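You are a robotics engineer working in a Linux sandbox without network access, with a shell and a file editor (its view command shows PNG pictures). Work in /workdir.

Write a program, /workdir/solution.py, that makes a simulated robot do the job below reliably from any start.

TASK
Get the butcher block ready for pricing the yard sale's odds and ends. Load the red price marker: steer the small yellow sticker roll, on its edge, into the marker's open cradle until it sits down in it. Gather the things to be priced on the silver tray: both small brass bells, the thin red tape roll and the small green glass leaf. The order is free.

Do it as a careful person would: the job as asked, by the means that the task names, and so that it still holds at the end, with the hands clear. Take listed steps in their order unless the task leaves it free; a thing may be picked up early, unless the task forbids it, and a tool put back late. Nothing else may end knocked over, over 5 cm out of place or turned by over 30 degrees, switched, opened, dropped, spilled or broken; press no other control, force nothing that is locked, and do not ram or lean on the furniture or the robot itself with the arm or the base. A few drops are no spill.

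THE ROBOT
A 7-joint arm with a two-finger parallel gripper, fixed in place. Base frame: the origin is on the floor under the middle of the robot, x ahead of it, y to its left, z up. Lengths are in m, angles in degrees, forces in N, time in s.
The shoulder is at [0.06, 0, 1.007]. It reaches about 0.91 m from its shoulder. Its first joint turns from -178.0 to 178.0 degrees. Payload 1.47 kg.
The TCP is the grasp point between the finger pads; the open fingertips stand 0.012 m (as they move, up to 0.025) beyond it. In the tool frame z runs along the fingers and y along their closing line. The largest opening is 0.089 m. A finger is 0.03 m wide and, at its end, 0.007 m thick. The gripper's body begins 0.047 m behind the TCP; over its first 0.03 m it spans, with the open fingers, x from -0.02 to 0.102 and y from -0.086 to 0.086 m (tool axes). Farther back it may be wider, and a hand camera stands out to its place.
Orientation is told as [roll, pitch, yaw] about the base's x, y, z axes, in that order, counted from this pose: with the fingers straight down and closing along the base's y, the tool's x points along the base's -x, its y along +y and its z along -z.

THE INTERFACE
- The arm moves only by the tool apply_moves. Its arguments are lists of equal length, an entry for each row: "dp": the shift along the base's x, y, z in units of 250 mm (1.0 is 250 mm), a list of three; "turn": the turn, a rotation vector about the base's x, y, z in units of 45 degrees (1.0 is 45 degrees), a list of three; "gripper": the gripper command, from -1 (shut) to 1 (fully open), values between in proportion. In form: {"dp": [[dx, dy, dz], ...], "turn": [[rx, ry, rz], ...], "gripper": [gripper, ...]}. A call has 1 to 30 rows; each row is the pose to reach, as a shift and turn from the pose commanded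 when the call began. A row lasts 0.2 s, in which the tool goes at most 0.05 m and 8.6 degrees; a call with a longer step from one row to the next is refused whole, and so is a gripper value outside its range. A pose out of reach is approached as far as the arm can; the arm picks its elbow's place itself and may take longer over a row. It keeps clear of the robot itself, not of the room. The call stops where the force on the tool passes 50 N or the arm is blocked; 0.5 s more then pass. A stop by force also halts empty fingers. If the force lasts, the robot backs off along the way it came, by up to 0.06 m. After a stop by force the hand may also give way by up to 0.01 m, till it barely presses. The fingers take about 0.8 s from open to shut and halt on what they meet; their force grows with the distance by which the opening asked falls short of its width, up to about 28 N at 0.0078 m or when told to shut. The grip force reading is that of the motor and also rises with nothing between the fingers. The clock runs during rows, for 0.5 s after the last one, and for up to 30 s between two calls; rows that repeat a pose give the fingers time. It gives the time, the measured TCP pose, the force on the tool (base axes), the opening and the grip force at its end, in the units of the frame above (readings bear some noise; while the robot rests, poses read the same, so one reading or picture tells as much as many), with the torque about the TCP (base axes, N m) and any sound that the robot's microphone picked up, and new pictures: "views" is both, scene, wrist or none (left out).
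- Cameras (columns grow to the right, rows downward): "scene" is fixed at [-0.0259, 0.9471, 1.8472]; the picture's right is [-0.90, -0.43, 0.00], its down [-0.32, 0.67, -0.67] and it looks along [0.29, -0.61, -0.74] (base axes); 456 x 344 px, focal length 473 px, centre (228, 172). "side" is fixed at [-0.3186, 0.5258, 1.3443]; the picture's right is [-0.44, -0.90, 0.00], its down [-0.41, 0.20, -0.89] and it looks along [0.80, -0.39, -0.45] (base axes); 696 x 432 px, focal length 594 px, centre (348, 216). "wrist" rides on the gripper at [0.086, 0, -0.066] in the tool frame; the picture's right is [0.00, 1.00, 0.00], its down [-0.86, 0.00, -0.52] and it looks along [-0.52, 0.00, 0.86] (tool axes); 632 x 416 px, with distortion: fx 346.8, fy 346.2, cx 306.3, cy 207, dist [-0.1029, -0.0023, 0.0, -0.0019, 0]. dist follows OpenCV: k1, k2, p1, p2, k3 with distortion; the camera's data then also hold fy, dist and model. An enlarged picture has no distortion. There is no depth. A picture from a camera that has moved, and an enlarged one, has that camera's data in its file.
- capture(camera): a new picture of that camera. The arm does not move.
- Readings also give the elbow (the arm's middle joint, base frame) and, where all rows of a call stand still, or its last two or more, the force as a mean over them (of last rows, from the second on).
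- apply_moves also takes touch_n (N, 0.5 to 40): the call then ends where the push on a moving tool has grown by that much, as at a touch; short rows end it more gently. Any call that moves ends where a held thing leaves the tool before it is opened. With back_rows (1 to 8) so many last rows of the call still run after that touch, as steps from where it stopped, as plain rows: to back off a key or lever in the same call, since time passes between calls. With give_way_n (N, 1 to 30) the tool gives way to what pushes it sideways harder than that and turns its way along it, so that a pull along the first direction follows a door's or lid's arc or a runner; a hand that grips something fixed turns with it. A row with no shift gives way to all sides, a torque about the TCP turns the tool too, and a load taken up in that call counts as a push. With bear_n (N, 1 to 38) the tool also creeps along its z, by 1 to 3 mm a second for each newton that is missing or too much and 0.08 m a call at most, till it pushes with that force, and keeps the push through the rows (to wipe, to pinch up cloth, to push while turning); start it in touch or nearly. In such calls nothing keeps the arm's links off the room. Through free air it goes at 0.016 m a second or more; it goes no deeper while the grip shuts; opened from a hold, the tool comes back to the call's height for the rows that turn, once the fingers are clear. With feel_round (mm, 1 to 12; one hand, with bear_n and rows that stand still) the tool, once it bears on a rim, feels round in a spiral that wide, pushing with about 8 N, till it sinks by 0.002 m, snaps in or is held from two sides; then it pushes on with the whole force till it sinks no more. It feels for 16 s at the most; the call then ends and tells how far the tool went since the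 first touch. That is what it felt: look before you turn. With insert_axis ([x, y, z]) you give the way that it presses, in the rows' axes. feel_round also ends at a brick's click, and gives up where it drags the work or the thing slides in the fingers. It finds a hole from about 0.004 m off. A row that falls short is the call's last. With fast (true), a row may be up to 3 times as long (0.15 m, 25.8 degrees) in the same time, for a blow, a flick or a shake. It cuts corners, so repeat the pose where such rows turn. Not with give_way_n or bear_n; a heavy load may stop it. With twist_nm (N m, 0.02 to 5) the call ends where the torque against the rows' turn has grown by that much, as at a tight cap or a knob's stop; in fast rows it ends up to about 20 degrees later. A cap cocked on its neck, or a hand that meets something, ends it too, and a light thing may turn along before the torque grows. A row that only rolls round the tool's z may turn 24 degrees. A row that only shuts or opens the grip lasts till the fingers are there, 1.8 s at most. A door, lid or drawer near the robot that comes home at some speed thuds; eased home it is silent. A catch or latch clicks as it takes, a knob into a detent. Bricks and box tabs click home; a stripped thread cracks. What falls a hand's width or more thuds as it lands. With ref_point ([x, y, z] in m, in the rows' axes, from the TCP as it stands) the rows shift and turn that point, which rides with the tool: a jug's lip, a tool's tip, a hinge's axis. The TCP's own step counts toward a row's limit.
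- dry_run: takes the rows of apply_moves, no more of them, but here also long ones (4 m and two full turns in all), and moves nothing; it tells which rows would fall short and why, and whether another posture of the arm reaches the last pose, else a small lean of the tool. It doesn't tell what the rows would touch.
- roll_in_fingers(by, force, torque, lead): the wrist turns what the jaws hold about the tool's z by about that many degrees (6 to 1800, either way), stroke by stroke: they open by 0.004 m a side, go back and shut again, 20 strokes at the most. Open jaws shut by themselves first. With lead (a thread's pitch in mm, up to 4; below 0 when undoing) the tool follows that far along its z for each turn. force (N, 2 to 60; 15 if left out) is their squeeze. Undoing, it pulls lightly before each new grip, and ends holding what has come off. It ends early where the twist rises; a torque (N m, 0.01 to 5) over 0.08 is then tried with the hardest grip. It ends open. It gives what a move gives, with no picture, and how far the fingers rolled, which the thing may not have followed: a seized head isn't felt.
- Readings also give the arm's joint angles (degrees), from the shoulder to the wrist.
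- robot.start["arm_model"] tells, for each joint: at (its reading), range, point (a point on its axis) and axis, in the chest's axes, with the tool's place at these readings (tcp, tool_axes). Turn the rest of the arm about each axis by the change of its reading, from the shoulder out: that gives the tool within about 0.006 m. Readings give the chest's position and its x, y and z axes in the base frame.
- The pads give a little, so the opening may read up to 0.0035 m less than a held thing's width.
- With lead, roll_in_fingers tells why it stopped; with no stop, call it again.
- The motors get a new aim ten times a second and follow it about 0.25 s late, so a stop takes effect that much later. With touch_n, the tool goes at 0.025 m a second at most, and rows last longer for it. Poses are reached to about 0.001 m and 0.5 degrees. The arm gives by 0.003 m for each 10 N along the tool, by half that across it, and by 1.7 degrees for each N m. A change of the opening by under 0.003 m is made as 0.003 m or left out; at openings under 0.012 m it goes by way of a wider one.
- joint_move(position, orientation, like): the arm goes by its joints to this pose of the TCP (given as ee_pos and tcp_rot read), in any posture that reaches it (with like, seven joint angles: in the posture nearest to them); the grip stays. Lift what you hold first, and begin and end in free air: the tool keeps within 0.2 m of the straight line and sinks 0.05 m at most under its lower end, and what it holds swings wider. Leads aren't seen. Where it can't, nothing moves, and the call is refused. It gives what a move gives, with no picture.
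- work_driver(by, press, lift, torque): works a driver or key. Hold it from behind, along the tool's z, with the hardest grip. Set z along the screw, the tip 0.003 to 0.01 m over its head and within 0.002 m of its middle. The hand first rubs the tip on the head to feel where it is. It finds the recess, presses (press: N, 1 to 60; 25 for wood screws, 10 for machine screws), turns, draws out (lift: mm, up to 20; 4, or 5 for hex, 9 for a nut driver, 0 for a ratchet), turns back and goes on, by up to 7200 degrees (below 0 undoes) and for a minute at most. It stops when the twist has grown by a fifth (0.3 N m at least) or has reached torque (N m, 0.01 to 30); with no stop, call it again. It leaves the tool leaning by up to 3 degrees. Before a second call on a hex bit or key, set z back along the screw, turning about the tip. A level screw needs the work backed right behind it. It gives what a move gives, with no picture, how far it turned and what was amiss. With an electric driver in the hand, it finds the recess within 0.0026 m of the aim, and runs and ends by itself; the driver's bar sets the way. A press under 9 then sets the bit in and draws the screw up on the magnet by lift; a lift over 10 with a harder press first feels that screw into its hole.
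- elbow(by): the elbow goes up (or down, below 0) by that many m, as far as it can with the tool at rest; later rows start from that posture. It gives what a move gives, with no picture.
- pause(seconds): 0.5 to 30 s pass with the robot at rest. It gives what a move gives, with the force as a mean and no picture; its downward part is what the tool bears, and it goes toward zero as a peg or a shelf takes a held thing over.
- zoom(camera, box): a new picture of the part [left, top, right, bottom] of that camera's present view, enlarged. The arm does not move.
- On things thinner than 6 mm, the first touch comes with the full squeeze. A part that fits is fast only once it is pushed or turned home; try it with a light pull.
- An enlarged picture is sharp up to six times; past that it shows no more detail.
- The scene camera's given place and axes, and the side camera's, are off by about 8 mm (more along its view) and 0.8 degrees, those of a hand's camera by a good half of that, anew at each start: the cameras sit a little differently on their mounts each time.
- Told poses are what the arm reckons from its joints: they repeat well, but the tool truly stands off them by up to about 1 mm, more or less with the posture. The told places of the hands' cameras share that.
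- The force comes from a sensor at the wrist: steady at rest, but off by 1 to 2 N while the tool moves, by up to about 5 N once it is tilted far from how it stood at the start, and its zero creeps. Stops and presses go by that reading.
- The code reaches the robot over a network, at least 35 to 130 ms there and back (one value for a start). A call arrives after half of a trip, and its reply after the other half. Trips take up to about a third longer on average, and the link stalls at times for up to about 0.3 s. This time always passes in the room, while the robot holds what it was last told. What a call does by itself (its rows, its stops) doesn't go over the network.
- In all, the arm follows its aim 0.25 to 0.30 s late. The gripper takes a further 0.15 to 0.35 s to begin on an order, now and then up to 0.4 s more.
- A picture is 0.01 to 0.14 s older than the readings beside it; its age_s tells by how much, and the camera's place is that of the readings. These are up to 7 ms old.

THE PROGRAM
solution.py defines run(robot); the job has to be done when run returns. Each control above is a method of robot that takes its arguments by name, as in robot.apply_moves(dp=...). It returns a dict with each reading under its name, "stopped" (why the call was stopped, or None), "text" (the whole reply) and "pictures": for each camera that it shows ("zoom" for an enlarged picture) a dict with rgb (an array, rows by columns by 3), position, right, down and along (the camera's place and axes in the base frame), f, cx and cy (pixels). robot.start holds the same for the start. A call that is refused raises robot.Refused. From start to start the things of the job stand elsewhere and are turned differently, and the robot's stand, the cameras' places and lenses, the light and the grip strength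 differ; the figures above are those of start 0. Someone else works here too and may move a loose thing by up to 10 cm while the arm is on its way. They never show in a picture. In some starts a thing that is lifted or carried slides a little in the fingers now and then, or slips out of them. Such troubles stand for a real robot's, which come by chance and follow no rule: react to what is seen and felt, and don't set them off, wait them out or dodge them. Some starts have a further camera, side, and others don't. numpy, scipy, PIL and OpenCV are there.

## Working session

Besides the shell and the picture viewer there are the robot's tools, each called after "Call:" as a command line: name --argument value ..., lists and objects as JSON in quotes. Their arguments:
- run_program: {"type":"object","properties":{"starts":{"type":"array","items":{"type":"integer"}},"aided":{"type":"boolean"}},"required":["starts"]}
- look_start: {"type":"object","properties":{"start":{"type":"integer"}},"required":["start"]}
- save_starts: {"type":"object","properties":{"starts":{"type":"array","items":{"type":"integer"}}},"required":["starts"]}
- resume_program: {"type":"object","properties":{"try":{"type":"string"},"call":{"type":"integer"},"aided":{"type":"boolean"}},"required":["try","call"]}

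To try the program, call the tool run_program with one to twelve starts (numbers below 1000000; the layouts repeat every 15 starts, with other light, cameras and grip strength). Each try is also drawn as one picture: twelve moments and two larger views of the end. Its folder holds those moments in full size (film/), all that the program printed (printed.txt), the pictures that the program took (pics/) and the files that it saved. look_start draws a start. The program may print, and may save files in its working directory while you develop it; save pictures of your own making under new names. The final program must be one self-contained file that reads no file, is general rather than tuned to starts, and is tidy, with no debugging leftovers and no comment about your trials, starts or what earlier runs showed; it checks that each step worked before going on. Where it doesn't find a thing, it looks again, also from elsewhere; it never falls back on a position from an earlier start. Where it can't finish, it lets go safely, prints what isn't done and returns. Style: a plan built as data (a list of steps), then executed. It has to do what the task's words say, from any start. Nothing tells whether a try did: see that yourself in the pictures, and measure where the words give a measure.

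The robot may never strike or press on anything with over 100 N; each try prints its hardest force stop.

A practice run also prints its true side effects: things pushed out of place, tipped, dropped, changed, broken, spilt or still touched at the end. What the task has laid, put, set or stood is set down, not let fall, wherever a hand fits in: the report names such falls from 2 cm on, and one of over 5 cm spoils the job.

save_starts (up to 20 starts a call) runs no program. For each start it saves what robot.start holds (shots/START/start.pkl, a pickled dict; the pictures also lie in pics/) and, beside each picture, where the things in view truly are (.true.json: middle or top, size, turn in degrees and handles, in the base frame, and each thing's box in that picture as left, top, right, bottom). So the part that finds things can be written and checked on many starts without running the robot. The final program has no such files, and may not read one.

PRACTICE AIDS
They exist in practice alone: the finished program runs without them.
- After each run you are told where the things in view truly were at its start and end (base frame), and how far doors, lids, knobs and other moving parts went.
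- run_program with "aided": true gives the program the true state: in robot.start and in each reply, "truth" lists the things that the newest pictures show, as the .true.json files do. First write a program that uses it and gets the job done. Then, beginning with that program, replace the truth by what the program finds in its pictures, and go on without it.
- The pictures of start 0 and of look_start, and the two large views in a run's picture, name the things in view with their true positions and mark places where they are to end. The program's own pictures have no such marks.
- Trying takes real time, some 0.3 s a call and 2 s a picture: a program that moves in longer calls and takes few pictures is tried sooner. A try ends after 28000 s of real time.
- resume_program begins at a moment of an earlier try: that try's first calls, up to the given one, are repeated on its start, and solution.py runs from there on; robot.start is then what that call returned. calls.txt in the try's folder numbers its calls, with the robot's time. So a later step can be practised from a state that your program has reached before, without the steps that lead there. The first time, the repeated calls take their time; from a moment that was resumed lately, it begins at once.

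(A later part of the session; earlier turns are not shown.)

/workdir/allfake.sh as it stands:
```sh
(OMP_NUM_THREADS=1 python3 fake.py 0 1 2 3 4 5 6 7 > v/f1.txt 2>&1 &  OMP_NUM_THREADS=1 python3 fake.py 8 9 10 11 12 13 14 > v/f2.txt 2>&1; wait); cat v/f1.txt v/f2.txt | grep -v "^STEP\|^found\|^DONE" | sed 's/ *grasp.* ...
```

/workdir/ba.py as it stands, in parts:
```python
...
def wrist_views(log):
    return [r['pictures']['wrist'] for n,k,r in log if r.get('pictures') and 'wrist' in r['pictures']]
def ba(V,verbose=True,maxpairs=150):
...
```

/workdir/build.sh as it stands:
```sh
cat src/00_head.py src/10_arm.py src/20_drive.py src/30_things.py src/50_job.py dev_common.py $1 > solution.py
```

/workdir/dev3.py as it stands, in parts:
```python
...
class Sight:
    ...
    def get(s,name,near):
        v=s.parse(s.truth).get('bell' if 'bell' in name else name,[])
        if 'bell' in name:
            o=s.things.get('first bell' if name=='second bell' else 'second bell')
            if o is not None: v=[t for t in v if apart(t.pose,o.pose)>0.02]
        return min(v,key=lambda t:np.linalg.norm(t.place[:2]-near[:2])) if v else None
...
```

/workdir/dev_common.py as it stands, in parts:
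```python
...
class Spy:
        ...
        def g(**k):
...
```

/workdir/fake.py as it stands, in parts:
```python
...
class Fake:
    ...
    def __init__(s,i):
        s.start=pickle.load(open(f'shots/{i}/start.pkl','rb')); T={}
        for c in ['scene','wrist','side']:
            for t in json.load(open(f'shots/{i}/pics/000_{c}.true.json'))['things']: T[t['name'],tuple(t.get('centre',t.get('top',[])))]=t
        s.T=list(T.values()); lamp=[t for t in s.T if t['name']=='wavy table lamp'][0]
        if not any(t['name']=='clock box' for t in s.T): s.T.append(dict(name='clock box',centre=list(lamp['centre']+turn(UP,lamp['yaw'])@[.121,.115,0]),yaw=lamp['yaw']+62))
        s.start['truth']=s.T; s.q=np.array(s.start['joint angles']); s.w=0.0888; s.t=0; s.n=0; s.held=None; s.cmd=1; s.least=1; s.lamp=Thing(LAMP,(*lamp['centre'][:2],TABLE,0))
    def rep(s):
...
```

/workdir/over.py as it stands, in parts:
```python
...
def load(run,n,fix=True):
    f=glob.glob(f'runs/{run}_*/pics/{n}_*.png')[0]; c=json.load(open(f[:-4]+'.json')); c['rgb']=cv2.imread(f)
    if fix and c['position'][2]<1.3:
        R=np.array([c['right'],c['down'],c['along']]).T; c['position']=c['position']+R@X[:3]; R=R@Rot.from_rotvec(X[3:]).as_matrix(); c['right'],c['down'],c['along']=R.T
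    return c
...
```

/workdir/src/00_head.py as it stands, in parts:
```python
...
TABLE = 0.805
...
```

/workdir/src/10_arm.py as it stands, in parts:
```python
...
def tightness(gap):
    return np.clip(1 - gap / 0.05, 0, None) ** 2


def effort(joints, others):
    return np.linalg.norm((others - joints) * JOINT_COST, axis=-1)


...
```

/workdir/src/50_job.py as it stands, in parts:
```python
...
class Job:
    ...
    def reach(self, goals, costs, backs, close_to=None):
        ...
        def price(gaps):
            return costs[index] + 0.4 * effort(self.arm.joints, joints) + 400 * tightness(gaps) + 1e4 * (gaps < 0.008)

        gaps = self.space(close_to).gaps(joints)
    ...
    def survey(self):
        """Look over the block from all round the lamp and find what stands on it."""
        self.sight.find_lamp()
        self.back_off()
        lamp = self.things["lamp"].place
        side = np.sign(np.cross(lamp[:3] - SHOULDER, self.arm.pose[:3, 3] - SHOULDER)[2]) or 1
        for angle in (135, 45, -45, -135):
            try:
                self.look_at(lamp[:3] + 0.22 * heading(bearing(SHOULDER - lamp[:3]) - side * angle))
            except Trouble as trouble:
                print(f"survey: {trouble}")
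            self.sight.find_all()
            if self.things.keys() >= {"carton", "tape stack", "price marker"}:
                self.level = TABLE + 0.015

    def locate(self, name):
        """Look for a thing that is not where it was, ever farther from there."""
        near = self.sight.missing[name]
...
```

```bash
cd /workdir && python3 - <<'E'
s=open('fake.py').read()
s=s.replace("        s.start['truth']=s.T;","        if not any(t['name']=='masking tape roll' for t in s.T): s.T.append(dict(name='masking tape roll',centre=[t for t in s.T if 'electrical' in t['name']][0]['centre'],yaw=0))\n        s.start['truth']=s.T;")
open('fake.py','w').write(s)
s=open('src/50_job.py').read()
s=s.replace('''                self.level = TABLE + 0.015

''','''                self.level = TABLE + 0.015
        self.level = TABLE + 0.015

''')
s=s.replace('''            return costs[index] + 0.4 * effort(self.arm.joints, joints) + 400 * tightness(gaps) + 1e4 * (gaps < 0.008)
''','''            elbow_low = np.sin(np.radians(joints[:, 1:3])).prod(axis=1) ** 2
            return (costs[index] + 0.4 * effort(self.arm.joints, joints) + 200 * elbow_low
                    + 400 * tightness(gaps) + 1e4 * (gaps < 0.008))
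''')
open('src/50_job.py','w').write(s)
E
sh build.sh dev3.py; sh allfake.sh
```

```text
== start 0 roll 90/15; bell -165/10; bell 105/0; roll 60/0; suncatcher -150/0; robot time 210 calls 124 least lamp gap 0.018 cpu 61 
== start 1 roll -90/15; bell -150/20; bell -60/15; roll 60/0; suncatcher -150/0; robot time 209 calls 123 least lamp gap 0.018 cpu 55 
== start 2 roll -90/15; bell 180/15; bell -60/10; roll 60/0; suncatcher 30/0; robot time 216 calls 128 least lamp gap 0.018 cpu 72 
== start 3 roll 90/20; bell 75/0; bell 120/10; roll -135/0; suncatcher 30/2; robot time 208 calls 122 least lamp gap 0.020 cpu 42 
== start 4 roll -90/20; bell -90/15; bell 150/5; roll -150/0; suncatcher -150/0; robot time 211 calls 124 least lamp gap 0.018 cpu 63 
== start 5 roll 90/15; bell 150/20; bell 105/0; roll 60/0; suncatcher -150/0; robot time 216 calls 127 least lamp gap 0.018 cpu 72 
== start 6 roll -180/25; bell -180/15; bell 30/10; roll -75/10; suncatcher 120/0; robot time 244 calls 147 least lamp gap 0.018 cpu 108 
== start 7 roll -90/15; bell -90/10; bell -60/15; roll 60/0; suncatcher -150/0; robot time 214 calls 126 least lamp gap 0.019 cpu 67 
== start 8 roll -90/15; bell -105/10; bell -60/10; roll 60/0; suncatcher 30/0; robot time 207 calls 122 least lamp gap 0.018 cpu 74 
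== start 9 roll -90/15; bell -30/20; bell 150/5; roll -120/0; suncatcher 30/0; robot time 211 calls 124 least lamp gap 0.016 cpu 69 
== start 10 roll 90/15; bell 90/15; bell -60/10; roll 60/0; suncatcher -150/0; robot time 224 calls 133 least lamp gap 0.018 cpu 87 
== start 11 roll -90/20; bell -90/0; bell 165/15; roll -135/0; suncatcher -150/4; robot time 211 calls 124 least lamp gap 0.018 cpu 72 
== start 12 roll -90/15; bell -15/20; bell -60/10; roll 60/0; suncatcher 30/0; robot time 207 calls 122 least lamp gap 0.018 cpu 67 
== start 13 roll 90/15; bell 135/0; bell 120/10; roll -135/0; suncatcher 30/2; robot time 204 calls 119 least lamp gap 0.028 cpu 47 
== start 14 roll 90/15; bell 165/35; bell 120/10; roll 45/0; suncatcher -150/2; robot time 215 calls 126 least lamp gap 0.019 cpu 49 
```

Call:
run_program --starts '[30,31,34,35,36,37,38,40,41,42,43,51]' --aided true

```text
start 30: the program ran to its end; ended at 277 s after 147 calls; force stops 0; side effects: none; picture: runs/010_start30/film.png
truly, at the start (base frame, m): price sticker roll middle [0.39, 0.26, 0.833], turned 0.0 degrees; price marker cradle top [0.28, 0.229, 0.854], turned 0.0 degrees; electrical tape roll middle [0.347, 0.001, 0.895], turned 0.0 degrees; silver tray middle [0.36, 0.41, 0.811], turned 0.0 degrees; small brass bell middle [0.514, 0.438, 0.819], turned 42.0 degrees; small brass bell middle [0.65, 0.115, 0.819], turned 14.0 degrees; leaf suncatcher middle [0.725, -0.065, 0.812], turned 30.0 degrees; price marker plunger middle [0.28, 0.16, 0.901], slid to -0.0 (shut 0.0, open 0.014); price marker middle [0.28, 0.172, 0.842], turned 0.0 degrees; price dial middle [0.22, 0.18, 0.847], turned to 0.0 degrees (shut 0.0, open 140.0); wavy table lamp middle [0.528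, 0.176, 1.14], turned 0.0 degrees; packing tape roll middle [0.345, 0.006, 0.865], turned 40.0 degrees; masking tape roll middle [0.343, 0.004, 0.823], turned 0.0 degrees; hanging rod middle [0.55, 0.078, 0.809], turned 3.0 degrees; bird suncatcher middle [0.597, 0.007, 0.812], turned 20.0 degrees; stained glass panel middle [0.575, -0.008, 0.807], turned -4.0 degrees
truly, at the end (base frame, m): price sticker roll middle [0.281, 0.233, 0.883], turned 0.0 degrees; price marker cradle top [0.28, 0.229, 0.854], turned 0.0 degrees; electrical tape roll middle [0.311, 0.41, 0.816], turned -89.0 degrees; silver tray middle [0.36, 0.41, 0.811], turned 0.0 degrees; small brass bell middle [0.43, 0.447, 0.824], turned 42.0 degrees; small brass bell middle [0.38, 0.453, 0.824], turned 13.0 degrees; leaf suncatcher middle [0.417, 0.384, 0.812], turned -165.0 degrees; wavy table lamp middle [0.528, 0.176, 1.14], turned 0.0 degrees; price marker plunger middle [0.28, 0.16, 0.901], slid to -0.0 (shut 0.0, open 0.014); price marker middle [0.28, 0.172, 0.842], turned 0.0 degrees; price dial middle [0.22, 0.18, 0.847], turned to 0.0 degrees (shut 0.0, open 140.0); clock box middle [0.649, 0.291, 0.862], turned 62.0 degrees
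truly, parts that move: price marker plunger slides from 0 (shut) to 14 (open) mm: -0 at the start, -0 to -0 on the way, -0 at the end; price dial turns from 0 (shut) to 140 (open) degrees: 0 at the start, 0 to 0 on the way, 0 at the end
STEP sticker roll cpu 8
MOVED sticker roll [0.2803 0.2291 0.8538 0.0035] [ 0.281   0.233   0.8545 -0.    ]
DONE sticker roll
STEP first bell cpu 14
DONE first bell
STEP second bell cpu 31
DONE second bell
STEP red tape roll cpu 42
DONE red tape roll
STEP glass leaf cpu 48
DONE glass leaf
real time 950

start 31: the program ran to its end; ended at 265 s after 148 calls; force stops 0; side effects: none; picture: runs/010_start31/film.png
truly, at the start (base frame, m): price sticker roll middle [0.39, 0.26, 0.833], turned 0.0 degrees; price marker cradle top [0.28, 0.229, 0.854], turned 0.0 degrees; electrical tape roll middle [0.347, 0.001, 0.895], turned 0.0 degrees; silver tray middle [0.36, 0.41, 0.811], turned 0.0 degrees; small brass bell middle [0.533, 0.381, 0.819], turned 164.0 degrees; small brass bell middle [0.65, 0.115, 0.819], turned 14.0 degrees; leaf suncatcher middle [0.725, -0.065, 0.812], turned 30.0 degrees; wavy table lamp middle [0.528, 0.176, 1.14], turned 0.0 degrees; packing tape roll middle [0.345, 0.006, 0.865], turned 40.0 degrees; price marker plunger middle [0.28, 0.16, 0.901], slid to -0.0 (shut 0.0, open 0.014); masking tape roll middle [0.343, 0.004, 0.823], turned 0.0 degrees; price marker middle [0.28, 0.172, 0.842], turned 0.0 degrees; hanging rod middle [0.55, 0.078, 0.809], turned 3.0 degrees; price dial middle [0.22, 0.18, 0.847], turned to 0.0 degrees (shut 0.0, open 140.0); bird suncatcher middle [0.597, 0.007, 0.812], turned 20.0 degrees; stained glass panel middle [0.575, -0.008, 0.807],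 turned -4.0 degrees
truly, at the end (base frame, m): price sticker roll middle [0.28, 0.232, 0.883], turned 0.0 degrees; price marker cradle top [0.28, 0.229, 0.854], turned 0.0 degrees; electrical tape roll middle [0.31, 0.41, 0.816], turned -89.0 degrees; silver tray middle [0.36, 0.41, 0.811], turned 0.0 degrees; small brass bell middle [0.429, 0.453, 0.824], turned 59.0 degrees; small brass bell middle [0.38, 0.454, 0.824], turned 164.0 degrees; leaf suncatcher middle [0.409, 0.38, 0.812], turned 75.0 degrees; wavy table lamp middle [0.528, 0.176, 1.14], turned 0.0 degrees; price marker plunger middle [0.28, 0.16, 0.901], slid to -0.0 (shut 0.0, open 0.014); price marker middle [0.28, 0.172, 0.842], turned 0.0 degrees; price dial middle [0.22, 0.18, 0.847], turned to 0.0 degrees (shut 0.0, open 140.0)
truly, parts that move: price marker plunger slides from 0 (shut) to 14 (open) mm: -0 at the start, -0 to -0 on the way, -0 at the end; price dial turns from 0 (shut) to 140 (open) degrees: 0 at the start, 0 to 0 on the way, 0 at the end
STEP sticker roll cpu 9
DONE sticker roll
STEP first bell cpu 13
DONE first bell
STEP second bell cpu 23
DONE second bell
STEP red tape roll cpu 35
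DONE red tape roll
STEP glass leaf cpu 40
DONE glass leaf
real time 898

start 34: the program ran to its end; ended at 267 s after 143 calls; force stops 0; side effects: none; picture: runs/010_start34/film.png
truly, at the start (base frame, m): price sticker roll middle [0.39, 0.31, 0.833], turned 0.0 degrees; price marker cradle top [0.28, 0.279, 0.854], turned 0.0 degrees; electrical tape roll middle [0.347, 0.051, 0.895], turned 0.0 degrees; silver tray middle [0.36, 0.46, 0.811], turned 0.0 degrees; small brass bell middle [0.534, 0.452, 0.819], turned 6.0 degrees; small brass bell middle [0.65, 0.165, 0.819], turned 14.0 degrees; leaf suncatcher middle [0.725, -0.015, 0.812], turned 30.0 degrees; packing tape roll middle [0.345, 0.056, 0.865], turned 40.0 degrees; masking tape roll middle [0.343, 0.054, 0.823], turned 0.0 degrees; wavy table lamp middle [0.528, 0.226, 1.14], turned 0.0 degrees; price marker plunger middle [0.28, 0.21, 0.901], slid to -0.0 (shut 0.0, open 0.014); bird suncatcher middle [0.597, 0.057, 0.812], turned 20.0 degrees; stained glass panel middle [0.575, 0.042, 0.807], turned -4.0 degrees; hanging rod middle [0.55, 0.128, 0.809], turned 3.0 degrees; price marker middle [0.28, 0.222, 0.842], turned 0.0 degrees; price dial middle [0.22, 0.23, 0.847], turned to 0.0 degrees (shut 0.0, open 140.0)
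truly, at the end (base frame, m): price sticker roll middle [0.28, 0.281, 0.882], turned 0.0 degrees; price marker cradle top [0.28, 0.279, 0.854], turned 0.0 degrees; electrical tape roll middle [0.309, 0.46, 0.816], turned 137.0 degrees; silver tray middle [0.36, 0.46, 0.811], turned 0.0 degrees; small brass bell middle [0.43, 0.503, 0.824], turned 21.0 degrees; small brass bell middle [0.379, 0.504, 0.824], turned 136.0 degrees; leaf suncatcher middle [0.416, 0.431, 0.812], turned 150.0 degrees; wavy table lamp middle [0.528, 0.226, 1.14], turned 0.0 degrees; price marker plunger middle [0.28, 0.21, 0.901], slid to -0.0 (shut 0.0, open 0.014); price marker middle [0.28, 0.222, 0.842], turned 0.0 degrees; price dial middle [0.22, 0.23, 0.847], turned to 0.0 degrees (shut 0.0, open 140.0); clock box middle [0.649, 0.341, 0.862], turned 62.0 degrees
truly, parts that move: price marker plunger slides from 0 (shut) to 14 (open) mm: -0 at the start, -0 to -0 on the way, -0 at the end; price dial turns from 0 (shut) to 140 (open) degrees: 0 at the start, 0 to 0 on the way, 0 at the end
STEP sticker roll cpu 11
MOVED sticker roll [ 0.2801  0.2794  0.8581 -0.0946] [ 0.28    0.281   0.8535 -0.    ]
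DONE sticker roll
STEP first bell cpu 14
DONE first bell
STEP second bell cpu 29
DONE second bell
STEP red tape roll cpu 46
DONE red tape roll
STEP glass leaf cpu 52
DONE glass leaf
real time 926

start 35: the program ran to its end; ended at 295 s after 152 calls; force stops 0; side effects: none; picture: runs/010_start35/film.png
truly, at the start (base frame, m): price sticker roll middle [0.39, 0.26, 0.833], turned 0.0 degrees; price marker cradle top [0.28, 0.229, 0.854], turned 0.0 degrees; electrical tape roll middle [0.347, 0.001, 0.895], turned 0.0 degrees; silver tray middle [0.36, 0.41, 0.811], turned 0.0 degrees; small brass bell middle [0.666, 0.437, 0.819], turned -88.0 degrees; small brass bell middle [0.65, 0.115, 0.819], turned 14.0 degrees; leaf suncatcher middle [0.725, -0.065, 0.812], turned 30.0 degrees; wavy table lamp middle [0.528, 0.176, 1.14], turned 0.0 degrees; price marker plunger middle [0.28, 0.16, 0.901], slid to -0.0 (shut 0.0, open 0.014); price marker middle [0.28, 0.172, 0.842], turned 0.0 degrees; price dial middle [0.22, 0.18, 0.847], turned to 0.0 degrees (shut 0.0, open 140.0); packing tape roll middle [0.345, 0.006, 0.865], turned 40.0 degrees; masking tape roll middle [0.343, 0.004, 0.823], turned 0.0 degrees; clock box middle [0.649, 0.291, 0.862], turned 62.0 degrees
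truly, at the end (base frame, m): price sticker roll middle [0.28, 0.232, 0.883], turned 0.0 degrees; price marker cradle top [0.28, 0.229, 0.854], turned 0.0 degrees; electrical tape roll middle [0.31, 0.411, 0.816], turned -91.0 degrees; silver tray middle [0.36, 0.41, 0.811], turned 0.0 degrees; small brass bell middle [0.431, 0.446, 0.824], turned -58.0 degrees; small brass bell middle [0.38, 0.453, 0.824], turned 14.0 degrees; leaf suncatcher middle [0.407, 0.381, 0.812], turned 44.0 degrees; wavy table lamp middle [0.528, 0.176, 1.14], turned 0.0 degrees; price marker plunger middle [0.28, 0.16, 0.901], slid to -0.0 (shut 0.0, open 0.014); price marker middle [0.28, 0.172, 0.842], turned 0.0 degrees; price dial middle [0.22, 0.18, 0.847], turned to 0.0 degrees (shut 0.0, open 140.0); clock box middle [0.649, 0.291, 0.862], turned 62.0 degrees
truly, parts that move: price marker plunger slides from 0 (shut) to 14 (open) mm: -0 at the start, -0 to -0 on the way, -0 at the end; price dial turns from 0 (shut) to 140 (open) degrees: 0 at the start, 0 to 0 on the way, 0 at the end
STEP sticker roll cpu 9
MOVED sticker roll [0.2795 0.2297 0.8596 0.0071] [0.28   0.232  0.8545 0.    ]
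DONE sticker roll
STEP first bell cpu 13
DONE first bell
STEP second bell cpu 34
DONE second bell
STEP red tape roll cpu 43
DONE red tape roll
STEP glass leaf cpu 50
DONE glass leaf
real time 1024

start 36: the program ran to its end; ended at 352 s after 165 calls; force stops 0; side effects: none; picture: runs/010_start36/film.png
truly, at the start (base frame, m): price sticker roll middle [0.56, 0.01, 0.833], turned -90.0 degrees; price marker cradle top [0.529, 0.12, 0.854], turned -90.0 degrees; electrical tape roll middle [0.302, 0.053, 0.895], turned -90.0 degrees; silver tray middle [0.71, 0.04, 0.811], turned -90.0 degrees; small brass bell middle [0.746, -0.341, 0.819], turned 121.0 degrees; small brass bell middle [0.415, -0.25, 0.819], turned -76.0 degrees; leaf suncatcher middle [0.235, -0.325, 0.812], turned -60.0 degrees; wavy table lamp middle [0.476, -0.128, 1.14], turned -90.0 degrees; butterfly suncatcher middle [0.35, -0.363, 0.811], turned -78.0 degrees; bird suncatcher middle [0.307, -0.197, 0.812], turned -70.0 degrees; stained glass panel middle [0.292, -0.176, 0.807], turned -94.0 degrees; hanging rod middle [0.378, -0.15, 0.809], turned -87.0 degrees; clock box middle [0.591, -0.249, 0.862], turned -28.0 degrees
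truly, at the end (base frame, m): price sticker roll middle [0.528, 0.12, 0.882], turned -90.0 degrees; price marker cradle top [0.529, 0.12, 0.854], turned -90.0 degrees; electrical tape roll middle [0.709, 0.088, 0.816], turned 61.0 degrees; silver tray middle [0.71, 0.04, 0.811], turned -90.0 degrees; small brass bell middle [0.746, -0.022, 0.824], turned 46.0 degrees; small brass bell middle [0.744, 0.018, 0.824], turned 167.0 degrees; leaf suncatcher middle [0.68, -0.009, 0.812], turned -15.0 degrees; wavy table lamp middle [0.476, -0.128, 1.14], turned -90.0 degrees; price marker plunger middle [0.46, 0.12, 0.901], slid to -0.0 (shut 0.0, open 0.014); price marker middle [0.472, 0.12, 0.842], turned -90.0 degrees; price dial middle [0.48, 0.18, 0.847], turned to 0.0 degrees (shut 0.0, open 140.0); clock box middle [0.591, -0.249, 0.862], turned -28.0 degrees; packing tape roll middle [0.306, 0.055, 0.865], turned -50.0 degrees
truly, parts that move: price marker plunger slides from 0 (shut) to 14 (open) mm: -0 at the start, -0 to -0 on the way, -0 at the end; price dial turns from 0 (shut) to 140 (open) degrees: 0 at the start, 0 to 0 on the way, 0 at the end
survey: there is no free way to the place
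STEP sticker roll cpu 235
MOVED sticker roll [  0.5296   0.1199   0.8592 -89.8581] [  0.528    0.12     0.8535 -90.    ]
DONE sticker roll
STEP first bell cpu 237
DONE first bell
STEP second bell cpu 262
MOVED second bell [0.7441 0.0198 0.817  0.    ] [0.744 0.018 0.81  0.   ]
DONE second bell
STEP red tape roll cpu 285
DONE red tape roll
STEP glass leaf cpu 291
MOVED glass leaf [  0.6834  -0.0125   0.8136 -15.1   ] [  0.6834  -0.0099   0.81   -15.    ]
DONE glass leaf
real time 1551

start 37: the program ran to its end; ended at 276 s after 148 calls; force stops 0; side effects: none; picture: runs/010_start37/film.png
truly, at the start (base frame, m): price sticker roll middle [0.39, 0.26, 0.833], turned 0.0 degrees; price marker cradle top [0.28, 0.229, 0.854], turned 0.0 degrees; electrical tape roll middle [0.347, 0.001, 0.895], turned 0.0 degrees; silver tray middle [0.36, 0.41, 0.811], turned 0.0 degrees; small brass bell middle [0.55, 0.471, 0.819], turned -44.0 degrees; small brass bell middle [0.65, 0.115, 0.819], turned 14.0 degrees; leaf suncatcher middle [0.725, -0.065, 0.812], turned 30.0 degrees; price marker plunger middle [0.28, 0.16, 0.901], slid to -0.0 (shut 0.0, open 0.014); price dial middle [0.22, 0.18, 0.847], turned to 0.0 degrees (shut 0.0, open 140.0); price marker middle [0.28, 0.172, 0.842], turned 0.0 degrees; wavy table lamp middle [0.528, 0.176, 1.14], turned 0.0 degrees
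truly, at the end (base frame, m): price sticker roll middle [0.28, 0.232, 0.883], turned 0.0 degrees; price marker cradle top [0.28, 0.229, 0.854], turned 0.0 degrees; electrical tape roll middle [0.309, 0.409, 0.816], turned -90.0 degrees; silver tray middle [0.36, 0.41, 0.811], turned 0.0 degrees; small brass bell middle [0.43, 0.445, 0.824], turned 61.0 degrees; small brass bell middle [0.38, 0.455, 0.824], turned -14.0 degrees; leaf suncatcher middle [0.41, 0.38, 0.812], turned 75.0 degrees; wavy table lamp middle [0.528, 0.176, 1.14], turned 0.0 degrees; price marker plunger middle [0.28, 0.16, 0.901], slid to -0.0 (shut 0.0, open 0.014); price marker middle [0.28, 0.172, 0.842], turned 0.0 degrees; price dial middle [0.22, 0.18, 0.847], turned to 0.0 degrees (shut 0.0, open 140.0)
truly, parts that move: price marker plunger slides from 0 (shut) to 14 (open) mm: -0 at the start, -0 to -0 on the way, -0 at the end; price dial turns from 0 (shut) to 140 (open) degrees: 0 at the start, 0 to 0 on the way, 0 at the end
STEP sticker roll cpu 10
DONE sticker roll
STEP first bell cpu 14
DONE first bell
STEP second bell cpu 37
MOVED second bell [0.3804 0.4527 0.8172 0.    ] [0.38  0.455 0.81  0.   ]
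DONE second bell
STEP red tape roll cpu 48
MOVED red tape roll [0.3115 0.4105 0.8142 0.    ] [0.309 0.409 0.81  0.   ]
DONE red tape roll
STEP glass leaf cpu 54
MOVED glass leaf [ 0.4119  0.3834  0.8165 75.0003] [ 0.4109  0.3834  0.81   75.    ]
DONE glass leaf
real time 942

start 38: the program ran to its end; ended at 292 s after 150 calls; force stops 0; side effects: none; picture: runs/010_start38/film.png
truly, at the start (base frame, m): price sticker roll middle [0.39, 0.21, 0.833], turned 0.0 degrees; price marker cradle top [0.28, 0.179, 0.854], turned 0.0 degrees; electrical tape roll middle [0.347, -0.049, 0.895], turned 0.0 degrees; silver tray middle [0.36, 0.36, 0.811], turned 0.0 degrees; small brass bell middle [0.585, 0.431, 0.819], turned 55.0 degrees; small brass bell middle [0.65, 0.065, 0.819], turned 14.0 degrees; leaf suncatcher middle [0.725, -0.115, 0.812], turned 30.0 degrees; wavy table lamp middle [0.528, 0.126, 1.14], turned 0.0 degrees; packing tape roll middle [0.345, -0.044, 0.865], turned 40.0 degrees; price marker plunger middle [0.28, 0.11, 0.901], slid to -0.0 (shut 0.0, open 0.014); masking tape roll middle [0.343, -0.046, 0.823], turned 0.0 degrees; price marker middle [0.28, 0.122, 0.842], turned 0.0 degrees; hanging rod middle [0.55, 0.028, 0.809], turned 3.0 degrees; price dial middle [0.22, 0.13, 0.847], turned to 0.0 degrees (shut 0.0, open 140.0); bird suncatcher middle [0.597, -0.043, 0.812], turned 20.0 degrees; stained glass panel middle [0.575, -0.058, 0.807], turned -4.0 degrees
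truly, at the end (base frame, m): price sticker roll middle [0.28, 0.182, 0.883], turned 0.0 degrees; price marker cradle top [0.28, 0.179, 0.854], turned 0.0 degrees; electrical tape roll middle [0.374, 0.346, 0.816], turned -74.0 degrees; silver tray middle [0.423, 0.346, 0.811], turned 0.0 degrees; small brass bell middle [0.493, 0.39, 0.824], turned 69.0 degrees; small brass bell middle [0.443, 0.382, 0.824], turned -91.0 degrees; leaf suncatcher middle [0.471, 0.317, 0.812], turned 45.0 degrees; wavy table lamp middle [0.528, 0.126, 1.14], turned 0.0 degrees; price marker plunger middle [0.28, 0.11, 0.901], slid to -0.0 (shut 0.0, open 0.014); price marker middle [0.28, 0.122, 0.842], turned 0.0 degrees; price dial middle [0.22, 0.13, 0.847], turned to 0.0 degrees (shut 0.0, open 140.0); clock box middle [0.649, 0.241, 0.862], turned 62.0 degrees
truly, parts that move: price marker plunger slides from 0 (shut) to 14 (open) mm: -0 at the start, -0 to -0 on the way, -0 at the end; price dial turns from 0 (shut) to 140 (open) degrees: 0 at the start, 0 to 0 on the way, 0 at the end
STEP sticker roll cpu 11
DONE sticker roll
STEP first bell cpu 15
MOVED tray [0.36  0.36  0.805 0.   ] [0.423 0.346 0.805 0.   ]
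DONE first bell
STEP second bell cpu 33
DONE second bell
STEP red tape roll cpu 49
DONE red tape roll
STEP glass leaf cpu 58
DONE glass leaf
real time 1011

start 40: the program ran to its end; ended at 293 s after 146 calls; force stops 0; side effects: none; picture: runs/010_start40/film.png
truly, at the start (base frame, m): price sticker roll middle [0.39, 0.21, 0.833], turned 0.0 degrees; price marker cradle top [0.28, 0.179, 0.854], turned 0.0 degrees; electrical tape roll middle [0.347, -0.049, 0.895], turned 0.0 degrees; silver tray middle [0.397, 0.384, 0.811], turned -7.0 degrees; small brass bell middle [0.588, 0.415, 0.819], turned -156.0 degrees; small brass bell middle [0.65, 0.065, 0.819], turned 14.0 degrees; leaf suncatcher middle [0.725, -0.115, 0.812], turned 30.0 degrees; wavy table lamp middle [0.528, 0.126, 1.14], turned 0.0 degrees; price marker plunger middle [0.28, 0.11, 0.901], slid to -0.0 (shut 0.0, open 0.014); price marker middle [0.28, 0.122, 0.842], turned 0.0 degrees; price dial middle [0.22, 0.13, 0.847], turned to 0.0 degrees (shut 0.0, open 140.0); packing tape roll middle [0.345, -0.044, 0.865], turned 40.0 degrees; masking tape roll middle [0.343, -0.046, 0.823], turned 0.0 degrees; clock box middle [0.649, 0.241, 0.862], turned 62.0 degrees; hanging rod middle [0.55, 0.028, 0.809], turned 3.0 degrees
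truly, at the end (base frame, m): price sticker roll middle [0.28, 0.178, 0.883], turned 0.0 degrees; price marker cradle top [0.28, 0.179, 0.854], turned 0.0 degrees; electrical tape roll middle [0.347, 0.389, 0.816], turned -95.0 degrees; silver tray middle [0.397, 0.384, 0.811], turned -6.0 degrees; small brass bell middle [0.471, 0.418, 0.824], turned 167.0 degrees; small brass bell middle [0.42, 0.424, 0.824], turned 174.0 degrees; leaf suncatcher middle [0.445, 0.348, 0.812], turned 99.0 degrees; wavy table lamp middle [0.528, 0.126, 1.14], turned 0.0 degrees; price marker plunger middle [0.28, 0.11, 0.901], slid to -0.0 (shut 0.0, open 0.014); clock box middle [0.649, 0.241, 0.862], turned 62.0 degrees; price marker middle [0.28, 0.122, 0.842], turned 0.0 degrees; price dial middle [0.22, 0.13, 0.847], turned to 0.0 degrees (shut 0.0, open 140.0)
truly, parts that move: price marker plunger slides from 0 (shut) to 14 (open) mm: -0 at the start, -0 to -0 on the way, -0 at the end; price dial turns from 0 (shut) to 140 (open) degrees: 0 at the start, 0 to 0 on the way, 0 at the end
STEP sticker roll cpu 10
DONE sticker roll
STEP first bell cpu 15
DONE first bell
STEP second bell cpu 33
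MOVED second bell [0.4216 0.4247 0.8149 0.    ] [0.42  0.424 0.81  0.   ]
DONE second bell
STEP red tape roll cpu 51
DONE red tape roll
STEP glass leaf cpu 63
DONE glass leaf
real time 1019

start 41: the program ran to its end; ended at 283 s after 153 calls; force stops 0; side effects: none; picture: runs/010_start41/film.png
truly, at the start (base frame, m): price sticker roll middle [0.44, 0.21, 0.833], turned 0.0 degrees; price marker cradle top [0.33, 0.179, 0.854], turned 0.0 degrees; electrical tape roll middle [0.397, -0.049, 0.895], turned 0.0 degrees; silver tray middle [0.41, 0.36, 0.811], turned 0.0 degrees; small brass bell middle [0.641, 0.414, 0.819], turned 30.0 degrees; small brass bell middle [0.7, 0.065, 0.819], turned 14.0 degrees; leaf suncatcher middle [0.775, -0.115, 0.812], turned 30.0 degrees; price marker plunger middle [0.33, 0.11, 0.901], slid to -0.0 (shut 0.0, open 0.014); wavy table lamp middle [0.578, 0.126, 1.14], turned 0.0 degrees; price marker middle [0.33, 0.122, 0.842], turned 0.0 degrees; price dial middle [0.27, 0.13, 0.847], turned to 0.0 degrees (shut 0.0, open 140.0); packing tape roll middle [0.395, -0.044, 0.865], turned 40.0 degrees; masking tape roll middle [0.393, -0.046, 0.823], turned 0.0 degrees; hanging rod middle [0.6, 0.028, 0.809], turned 3.0 degrees; clock box middle [0.699, 0.241, 0.862], turned 62.0 degrees; butcher block table middle [0.57, 0.157, 0.402], turned 0.0 degrees
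truly, at the end (base frame, m): price sticker roll middle [0.331, 0.178, 0.883], turned 0.0 degrees; price marker cradle top [0.33, 0.179, 0.854], turned 0.0 degrees; electrical tape roll middle [0.362, 0.362, 0.816], turned 28.0 degrees; silver tray middle [0.41, 0.36, 0.811], turned 0.0 degrees; small brass bell middle [0.472, 0.403, 0.824], turned -15.0 degrees; small brass bell middle [0.43, 0.396, 0.824], turned -106.0 degrees; leaf suncatcher middle [0.464, 0.329, 0.812], turned 106.0 degrees; wavy table lamp middle [0.578, 0.126, 1.14], turned 0.0 degrees; price marker plunger middle [0.33, 0.11, 0.901], slid to -0.0 (shut 0.0, open 0.014); price marker middle [0.33, 0.122, 0.842], turned 0.0 degrees; price dial middle [0.27, 0.13, 0.847], turned to 0.0 degrees (shut 0.0, open 140.0)
truly, parts that move: price marker plunger slides from 0 (shut) to 14 (open) mm: -0 at the start, -0 to -0 on the way, -0 at the end; price dial turns from 0 (shut) to 140 (open) degrees: 0 at the start, 0 to 0 on the way, 0 at the end
STEP sticker roll cpu 10
DONE sticker roll
STEP first bell cpu 15
first bell: the fingers met something 5 mm short of their grip on the first bell
DONE first bell
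STEP second bell cpu 33
DONE second bell
STEP red tape roll cpu 43
DONE red tape roll
STEP glass leaf cpu 47
DONE glass leaf
real time 983

start 42: the program ran to its end; ended at 274 s after 145 calls; force stops 0; side effects: none; picture: runs/010_start42/film.png
truly, at the start (base frame, m): price sticker roll middle [0.39, 0.21, 0.833], turned 0.0 degrees; price marker cradle top [0.28, 0.179, 0.854], turned 0.0 degrees; electrical tape roll middle [0.347, -0.049, 0.895], turned 0.0 degrees; silver tray middle [0.36, 0.36, 0.811], turned 0.0 degrees; small brass bell middle [0.531, 0.358, 0.819], turned 96.0 degrees; small brass bell middle [0.65, 0.065, 0.819], turned 14.0 degrees; leaf suncatcher middle [0.725, -0.115, 0.812], turned 30.0 degrees; wavy table lamp middle [0.528, 0.126, 1.14], turned 0.0 degrees; packing tape roll middle [0.345, -0.044, 0.865], turned 40.0 degrees; masking tape roll middle [0.343, -0.046, 0.823], turned 0.0 degrees; price marker plunger middle [0.28, 0.11, 0.901], slid to -0.0 (shut 0.0, open 0.014); price marker middle [0.28, 0.122, 0.842], turned 0.0 degrees; price dial middle [0.22, 0.13, 0.847], turned to 0.0 degrees (shut 0.0, open 140.0); bird suncatcher middle [0.597, -0.043, 0.812], turned 20.0 degrees; hanging rod middle [0.55, 0.028, 0.809], turned 3.0 degrees; stained glass panel middle [0.575, -0.058, 0.807], turned -4.0 degrees
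truly, at the end (base frame, m): price sticker roll middle [0.28, 0.179, 0.883], turned 0.0 degrees; price marker cradle top [0.28, 0.179, 0.854], turned 0.0 degrees; electrical tape roll middle [0.311, 0.36, 0.816], turned -13.0 degrees; silver tray middle [0.36, 0.36, 0.811], turned 0.0 degrees; small brass bell middle [0.43, 0.395, 0.824], turned 111.0 degrees; small brass bell middle [0.38, 0.395, 0.824], turned -106.0 degrees; leaf suncatcher middle [0.412, 0.328, 0.812], turned 105.0 degrees; wavy table lamp middle [0.528, 0.126, 1.14], turned 0.0 degrees; price marker plunger middle [0.28, 0.11, 0.901], slid to -0.0 (shut 0.0, open 0.014); price marker middle [0.28, 0.122, 0.842], turned 0.0 degrees; price dial middle [0.22, 0.13, 0.847], turned to 0.0 degrees (shut 0.0, open 140.0); clock box middle [0.649, 0.241, 0.862], turned 62.0 degrees
truly, parts that move: price marker plunger slides from 0 (shut) to 14 (open) mm: -0 at the start, -0 to -0 on the way, -0 at the end; price dial turns from 0 (shut) to 140 (open) degrees: 0 at the start, 0 to 0 on the way, 0 at the end
STEP sticker roll cpu 13
DONE sticker roll
STEP first bell cpu 17
DONE first bell
STEP second bell cpu 25
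DONE second bell
STEP red tape roll cpu 36
DONE red tape roll
STEP glass leaf cpu 49
DONE glass leaf
real time 953

start 43: the program ran to its end; ended at 264 s after 139 calls; force stops 0; side effects: none; picture: runs/010_start43/film.png
truly, at the start (base frame, m): price sticker roll middle [0.44, 0.26, 0.833], turned 0.0 degrees; price marker cradle top [0.33, 0.229, 0.854], turned 0.0 degrees; electrical tape roll middle [0.397, 0.001, 0.895], turned 0.0 degrees; silver tray middle [0.41, 0.41, 0.811], turned 0.0 degrees; small brass bell middle [0.563, 0.441, 0.819], turned -51.0 degrees; small brass bell middle [0.7, 0.115, 0.819], turned 14.0 degrees; leaf suncatcher middle [0.775, -0.065, 0.812], turned 30.0 degrees; wavy table lamp middle [0.578, 0.176, 1.14], turned 0.0 degrees; price marker plunger middle [0.33, 0.16, 0.901], slid to -0.0 (shut 0.0, open 0.014); price dial middle [0.27, 0.18, 0.847], turned to 0.0 degrees (shut 0.0, open 140.0); price marker middle [0.33, 0.172, 0.842], turned 0.0 degrees; packing tape roll middle [0.395, 0.006, 0.865], turned 40.0 degrees; masking tape roll middle [0.393, 0.004, 0.823], turned 0.0 degrees; hanging rod middle [0.6, 0.078, 0.809], turned 3.0 degrees
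truly, at the end (base frame, m): price sticker roll middle [0.33, 0.228, 0.883], turned 0.0 degrees; price marker cradle top [0.33, 0.229, 0.854], turned 0.0 degrees; electrical tape roll middle [0.361, 0.409, 0.816], turned -61.0 degrees; silver tray middle [0.41, 0.41, 0.811], turned 0.0 degrees; small brass bell middle [0.48, 0.445, 0.824], turned -96.0 degrees; small brass bell middle [0.428, 0.454, 0.824], turned 179.0 degrees; leaf suncatcher middle [0.457, 0.378, 0.812], turned 61.0 degrees; wavy table lamp middle [0.578, 0.176, 1.14], turned 0.0 degrees; price marker plunger middle [0.33, 0.16, 0.901], slid to -0.0 (shut 0.0, open 0.014); price marker middle [0.33, 0.172, 0.842], turned 0.0 degrees; price dial middle [0.27, 0.18, 0.847], turned to 0.0 degrees (shut 0.0, open 140.0)
truly, parts that move: price marker plunger slides from 0 (shut) to 14 (open) mm: -0 at the start, -0 to -0 on the way, -0 at the end; price dial turns from 0 (shut) to 140 (open) degrees: 0 at the start, 0 to 0 on the way, 0 at the end
STEP sticker roll cpu 11
DONE sticker roll
STEP first bell cpu 16
DONE first bell
STEP second bell cpu 23
DONE second bell
STEP red tape roll cpu 34
DONE red tape roll
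STEP glass leaf cpu 42
DONE glass leaf
real time 873

start 51: the program ran to its end; ended at 374 s after 167 calls; force stops 0; side effects: none; picture: runs/010_start51/film.png
truly, at the start (base frame, m): price sticker roll middle [0.56, 0.01, 0.833], turned -90.0 degrees; price marker cradle top [0.529, 0.12, 0.854], turned -90.0 degrees; electrical tape roll middle [0.302, 0.053, 0.895], turned -90.0 degrees; silver tray middle [0.71, 0.04, 0.811], turned -90.0 degrees; small brass bell middle [0.746, -0.341, 0.819], turned 121.0 degrees; small brass bell middle [0.415, -0.25, 0.819], turned -76.0 degrees; leaf suncatcher middle [0.235, -0.325, 0.812], turned -60.0 degrees; wavy table lamp middle [0.476, -0.128, 1.14], turned -90.0 degrees; packing tape roll middle [0.306, 0.055, 0.865], turned -50.0 degrees; price marker plunger middle [0.46, 0.12, 0.901], slid to -0.0 (shut 0.0, open 0.014)
truly, at the end (base frame, m): price sticker roll middle [0.529, 0.12, 0.882], turned -90.0 degrees; price marker cradle top [0.529, 0.12, 0.854], turned -90.0 degrees; electrical tape roll middle [0.71, 0.088, 0.816], turned 58.0 degrees; silver tray middle [0.71, 0.04, 0.811], turned -90.0 degrees; small brass bell middle [0.746, -0.021, 0.824], turned 91.0 degrees; small brass bell middle [0.745, 0.02, 0.824], turned 164.0 degrees; leaf suncatcher middle [0.681, -0.008, 0.812], turned -60.0 degrees; wavy table lamp middle [0.476, -0.128, 1.14], turned -90.0 degrees; price marker plunger middle [0.46, 0.12, 0.901], slid to -0.0 (shut 0.0, open 0.014); price marker middle [0.472, 0.12, 0.842], turned -90.0 degrees; price dial middle [0.48, 0.18, 0.847], turned to 0.0 degrees (shut 0.0, open 140.0); clock box middle [0.591, -0.249, 0.862], turned -28.0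 degrees; packing tape roll middle [0.306, 0.055, 0.865], turned -50.0 degrees
truly, parts that move: price marker plunger slides from 0 (shut) to 14 (open) mm: -0 at the start, -0 to -0 on the way, -0 at the end; price dial turns from 0 (shut) to 140 (open) degrees: 0 at the start, 0 to 0 on the way, 0 at the end
survey: there is no free way to the place
STEP sticker roll cpu 248
DONE sticker roll
STEP first bell cpu 251
DONE first bell
STEP second bell cpu 289
DONE second bell
STEP red tape roll cpu 306
DONE red tape roll
STEP glass leaf cpu 315
DONE glass leaf
real time 1586
```

```bash
cd /workdir && cat > t9.py <<'E'
import pickle,numpy as np,glob
from scipy.spatial.transform import Rotation as R
W=['price sticker roll','electrical tape roll','leaf suncatcher','small brass bell']
def P(r):
    M=np.eye(4); M[:3,:3]=R.from_euler('xyz',r['tcp_rot'],degrees=True).as_matrix()@np.diag([-1,1,-1]); M[:3,3]=r['ee_pos']; return M
for d in sorted(glob.glob('runs/010_*')):
    L=pickle.load(open(d+'/log.pkl','rb')); last=None; g=None; line=d[-2:]+': '
    for n,k,r in L:
        if 'ee_pos' in r:
            if r['grasp_force']>15 and g is None:
                p=np.array(r['ee_pos']); t=min([t for t in truth if t['name'] in W],key=lambda t:np.linalg.norm(t['centre']-p)); g=(t,np.linalg.inv(P(r))@np.r_[t['centre'],1],r['opening'],r['t'])
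            if r['grasp_force']<15: g=None
            last=r
        if r.get('truth') and r.get('pictures'):
            truth=r['truth']
            if g:
                c=[t for t in truth if t['name']==g[0]['name'] and np.linalg.norm(np.array(t['centre'])-last['ee_pos'])<0.07]
                if c:
                    h=np.linalg.inv(P(last))@np.r_[c[0]['centre'],1]; line+='%s %s tilt%s dw%.1f %.0fs | '%(g[0]['name'].split()[-2][:4],((h-g[1])[:3]*1000).round().astype(int),c[0].get('tilt',''),(last['opening']-g[2])*1000,last['t']-g[3])
    print(line)
E
python3 t9.py; grep -B3 -A6 "stopped" runs/010_start41/spy.txt | sed -n 12,26p | cut -c1-150
```

```text
30: stic [ 1  1 -1] tilt15 dw0.0 7s | bras [ 1 -1  0] tilt0 dw0.0 11s | bras [0 0 3] tilt0 dw-1.6 18s | tape [1 0 0] tilt0 dw0.0 12s | leaf [-2 -1  1] tilt4 dw0.0 22s | 
31: stic [-1  1  0] tilt15 dw0.0 5s | bras [0 1 0] tilt0 dw0.0 13s | bras [ 1 -2  0] tilt0 dw0.0 20s | tape [-1  1 -1] tilt0 dw0.0 11s | leaf [1 2 0] tilt0 dw0.0 17s | 
34: stic [ 0  0 -1] tilt20 dw0.0 5s | bras [-1  1 -1] tilt0 dw0.0 14s | bras [ 1 -1  3] tilt1 dw-1.6 20s | tape [2 0 0] tilt0 dw0.0 9s | leaf [-1 -1  1] tilt0 dw0.0 14s | 
35: stic [ 0  0 -1] tilt15 dw0.0 6s | bras [1 1 0] tilt0 dw0.0 16s | bras [0 1 0] tilt0 dw0.0 16s | tape [ 1 -1  0] tilt0 dw-0.4 14s | leaf [-3 -2  0] tilt2 dw0.0 21s | 
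36: stic [-2  0  5] tilt1 dw0.0 4s | bras [ 0 -1  0] tilt0 dw0.0 34s | bras [1 0 4] tilt2 dw-2.4 25s | tape [2 1 0] tilt1 dw0.0 11s | leaf [-2 -3  0] tilt4 dw0.0 33s | 
37: stic [ 0  0 -1] tilt15 dw0.0 7s | bras [0 0 0] tilt0 dw0.0 18s | bras [-1 -1  7] tilt3 dw-4.0 17s | tape [-1  1  4] tilt1 dw-0.4 9s | leaf [1 1 2] tilt10 dw0.0 13s | 
38: stic [ 0  1 -1] tilt15 dw0.0 7s | bras [ 1 -1  0] tilt0 dw0.0 14s | bras [ 0 -1  0] tilt0 dw0.0 25s | bras [-1  1  1] tilt0 dw0.0 23s | tape [-1  0  0] tilt0 dw0.0 15s | leaf [1 1 0] tilt0 dw0.0 17s | 
40: stic [0 0 0] tilt20 dw0.0 7s | bras [0 0 0] tilt0 dw0.0 12s | bras [-2  1  4] tilt2 dw-2.4 23s | tape [ 1 -1  0] tilt0 dw0.0 17s | leaf [-2 -2  0] tilt0 dw0.0 18s | 
41: stic [ 0  0 -1] tilt20 dw0.0 6s | bras [0 0 0] tilt0 dw0.0 13s | bras [ 0 -1  0] tilt0 dw-0.4 17s | tape [-2 -1 -1] tilt0 dw0.0 9s | leaf [ 2  0 -1] tilt0 dw0.0 15s | 
42: stic [0 0 0] tilt20 dw0.0 7s | bras [ 0  0 -1] tilt0 dw0.0 8s | bras [ 0 -1  0] tilt1 dw0.0 20s | tape [0 0 0] tilt0 dw0.0 13s | leaf [-2  0 -1] tilt0 dw0.0 23s | 
43: stic [0 0 0] tilt20 dw0.0 6s | bras [0 0 0] tilt0 dw0.0 6s | bras [ 1 -2  0] tilt0 dw0.0 15s | tape [1 2 0] tilt0 dw0.0 13s | leaf [ 3  2 -1] tilt0 dw0.0 14s | 
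51: stic [0 0 0] tilt0 dw0.0 4s | bras [0 0 0] tilt0 dw-0.4 38s | bras [0 0 0] tilt0 dw0.0 24s | tape [-1 -1 -1] tilt0 dw0.0 21s | leaf [-2 -1  0] tilt0 dw0.0 24s | 
   #46 joint t89.2 [0.6235, 0.4029, 0.9028] [-0.2, 0.0, -90.2] F [-0.4, -0.3, -0.1] w 0.0488 0.1 [26, 55, 21, 48, -17, 80, -48] dev 1.2  
   #48 apply t92.3 [0.6323, 0.4085, 0.8661] [-0.2, 0.0, -90.2] F [-0.1, -0.4, 0.1] w 0.0488 0.0 [27, 60, 20, 45, -17, 78, -48]   
   #49 apply t94.0 [0.6384, 0.412, 0.8398] [-0.1, 0.0, -90.2] F [-0.2, -0.4, 0.3] w 0.0488 0.0 [28, 64, 19, 42, -18, 77, -49]   
   #50 apply t96.3 [0.6403, 0.4129, 0.8331] [-0.1, -0.1, -90.2] F [-0.5, -0.7, 0.8] w 0.0488 0.0 [28, 65, 19, 40, -18, 77, -49]  stopped in row 8: the
   #51 apply t97.5 [0.6403, 0.4128, 0.8331] [-0.1, -0.1, -90.2] F [-0.3, -0.7, 0.9] w 0.0488 0.1 [28, 65, 19, 40, -18, 77, -49]  stopped in row 3: the
   #52 apply t98.9 [0.6286, 0.4046, 0.8849] [-0.1, 0.0, -90.2] F [-0.2, -0.5, -0.2] w 0.0488 0.1 [27, 57, 20, 46, -17, 79, -48]   
   #53 apply t99.9 [0.6284, 0.405, 0.8851] [-0.1, 0.0, -90.2] F [0.1, -0.6, -0.2] w 0.0488 0.1 [27, 57, 20, 46, -17, 79, -48]   mean force: [0.0, -0.4
   #54 joint t103.8 [0.6212, 0.4073, 0.9027] [0.0, -5.2, -59.9] F [-0.1, 0.7, -0.4] w 0.0488 0.1 [29, 56, 22, 45, -23, 83, -75] dev 0.9  
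   #56 apply t106.1 [0.6315, 0.4099, 0.8682] [0.1, -5.1, -60.1] F [-0.2, -0.5, 0.3] w 0.0488 0.0 [29, 60, 21, 43, -24, 80, -76]   
   #57 apply t107.8 [0.638, 0.4123, 0.841] [0.2, -5.1, -60.1] F [-0.2, -0.1, 0.1] w 0.0488 0.1 [30, 64, 20, 40, -24, 79, -76]   
   #58 apply t111.0 [0.6417, 0.4136, 0.8289] [0.1, -5.1, -60.1] F [-0.2, -0.3, 0.6] w 0.0488 0.6 [30, 67, 20, 37, -24, 79, -76]  stopped in row 13: th
   #59 apply t112.6 [0.6412, 0.4135, 0.8309] [0.1, -4.9, -60.0] F [-0.5, -0.2, 2.7] w 0.03 28.2 [30, 67, 20, 37, -24, 79, -76]   mean force: [-0.66, -
   #60 apply t114.3 [0.6258, 0.4085, 0.8886] [0.0, -5.0, -60.0] F [-0.2, -0.3, -1.1] w 0.03 28.3 [29, 58, 21, 44, -23, 82, -76]   
   #61 joint t122.9 [0.5555, 0.4168, 0.8687] [-7.6, -9.2, -64.7] F [-0.3, 0.0, -0.4] w 0.03 28.0 [34, 53, 16, 53, -19, 86, -66] dev 1.0  
   #62 joint t124.1 [0.5101, 0.4242, 0.8868] [-2.6, -9.0, -82.5] F [-0.1, -0.3, -0.8] w 0.03 27.7 [40, 40, 8, 72, -11, 76, -48] dev 1.0  
```

```bash
cd /workdir && cat > t10.py <<'E'
import pickle,glob,numpy as np,time
from ba import *
out={}
for d in sorted(glob.glob('runs/009_*')+glob.glob('runs/010_*')):
    V=wrist_views(pickle.load(open(d+'/log.pkl','rb'))); t=time.time()
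    try: x5=ba(V[:5],False)
    except Exception as e: x5=np.zeros(6)
    t=time.time()-t; x=ba(V,False); out[d]=x
    f=lambda x:np.r_[x[:3]*1000,np.degrees(x[3:])].round(2)
    print(d[-2:],len(V),'all',f(x),'first5-all',f(x5-x),'%.1fs'%t, V[0]['rgb'].shape, round(V[0]['f']))
pickle.dump(out,open('handeye.pkl','wb'))
E
python3 t10.py
```

```text
17 36 all [ 0.59  3.83  5.82 -0.04 -0.24 -0.51] first5-all [ 0.59 -0.23 -0.03 -0.04 -0.05 -0.07] 0.8s (416, 632, 3) 347
18 36 all [ 0.43 -1.52  0.07 -0.32 -0.08  0.06] first5-all [-0.18 -0.86  2.91 -0.02  0.03  0.03] 0.9s (416, 632, 3) 347
24 34 all [-1.96  4.49  8.62  0.02  0.14 -0.23] first5-all [ 0.43  0.46  1.28  0.05 -0.01 -0.06] 1.1s (416, 632, 3) 347
29 34 all [-2.18 -2.03  2.73 -0.01 -0.01  0.31] first5-all [ 0.42  0.02 -4.33 -0.05  0.02 -0.14] 1.1s (416, 632, 3) 347
30 21 all [-1.32  4.02 -4.31 -0.32  0.    0.46] first5-all [ 0.78 -1.85  4.92 -0.18 -0.12 -0.09] 1.1s (416, 632, 3) 347
31 21 all [ -3.84  -2.18 -10.91  -0.28  -0.3    0.08] first5-all [ 0.54  0.28 -0.2   0.01 -0.09 -0.05] 1.4s (416, 632, 3) 347
34 21 all [-2.75  2.55 10.11  0.27 -0.    0.18] first5-all [-0.33  0.15 -0.14  0.03  0.05  0.02] 1.4s (416, 632, 3) 347
35 21 all [ -0.47   6.16 -10.7    0.19   0.33   0.12] first5-all [ 0.28  0.2   0.02  0.02 -0.05  0.02] 1.6s (416, 632, 3) 347
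36 20 all [-0.96 -2.01 -7.41 -0.43  0.04  0.53] first5-all [ 0.02  0.61 -0.56  0.07 -0.01  0.02] 1.2s (416, 632, 3) 347
37 21 all [ 1.68  4.8   7.1   0.38 -0.06  0.07] first5-all [ 0.11  0.36  2.35  0.01 -0.04  0.02] 1.4s (416, 632, 3) 347
38 22 all [ 1.6  -0.05  1.72 -0.09  0.49  0.08] first5-all [-0.49  0.19  0.02  0.02  0.06  0.02] 2.1s (416, 632, 3) 347
40 21 all [  2.66  -1.5  -15.34  -0.34   0.31  -0.44] first5-all [ 0.72  0.21  0.8   0.03 -0.04 -0.12] 1.0s (416, 632, 3) 347
41 22 all [ 1.67  4.39 -1.   -0.12  0.46  0.15] first5-all [-0.03 -0.62  0.79 -0.08  0.03 -0.02] 1.2s (416, 632, 3) 347
42 21 all [ 1.22  1.56 -0.17 -0.27 -0.33 -0.12] first5-all [-0.6   0.51 -0.08  0.02  0.07 -0.01] 1.4s (416, 632, 3) 347
43 21 all [ 0.48 -1.54  2.01  0.09  0.57  0.11] first5-all [ 0.15  0.28  0.37  0.04 -0.02 -0.02] 1.5s (416, 632, 3) 347
51 20 all [ 1.24 -3.64  3.64 -0.36  0.26  0.02] first5-all [-0.34 -0.12 -0.4  -0.02  0.04  0.06] 1.0s (416, 632, 3) 347
```

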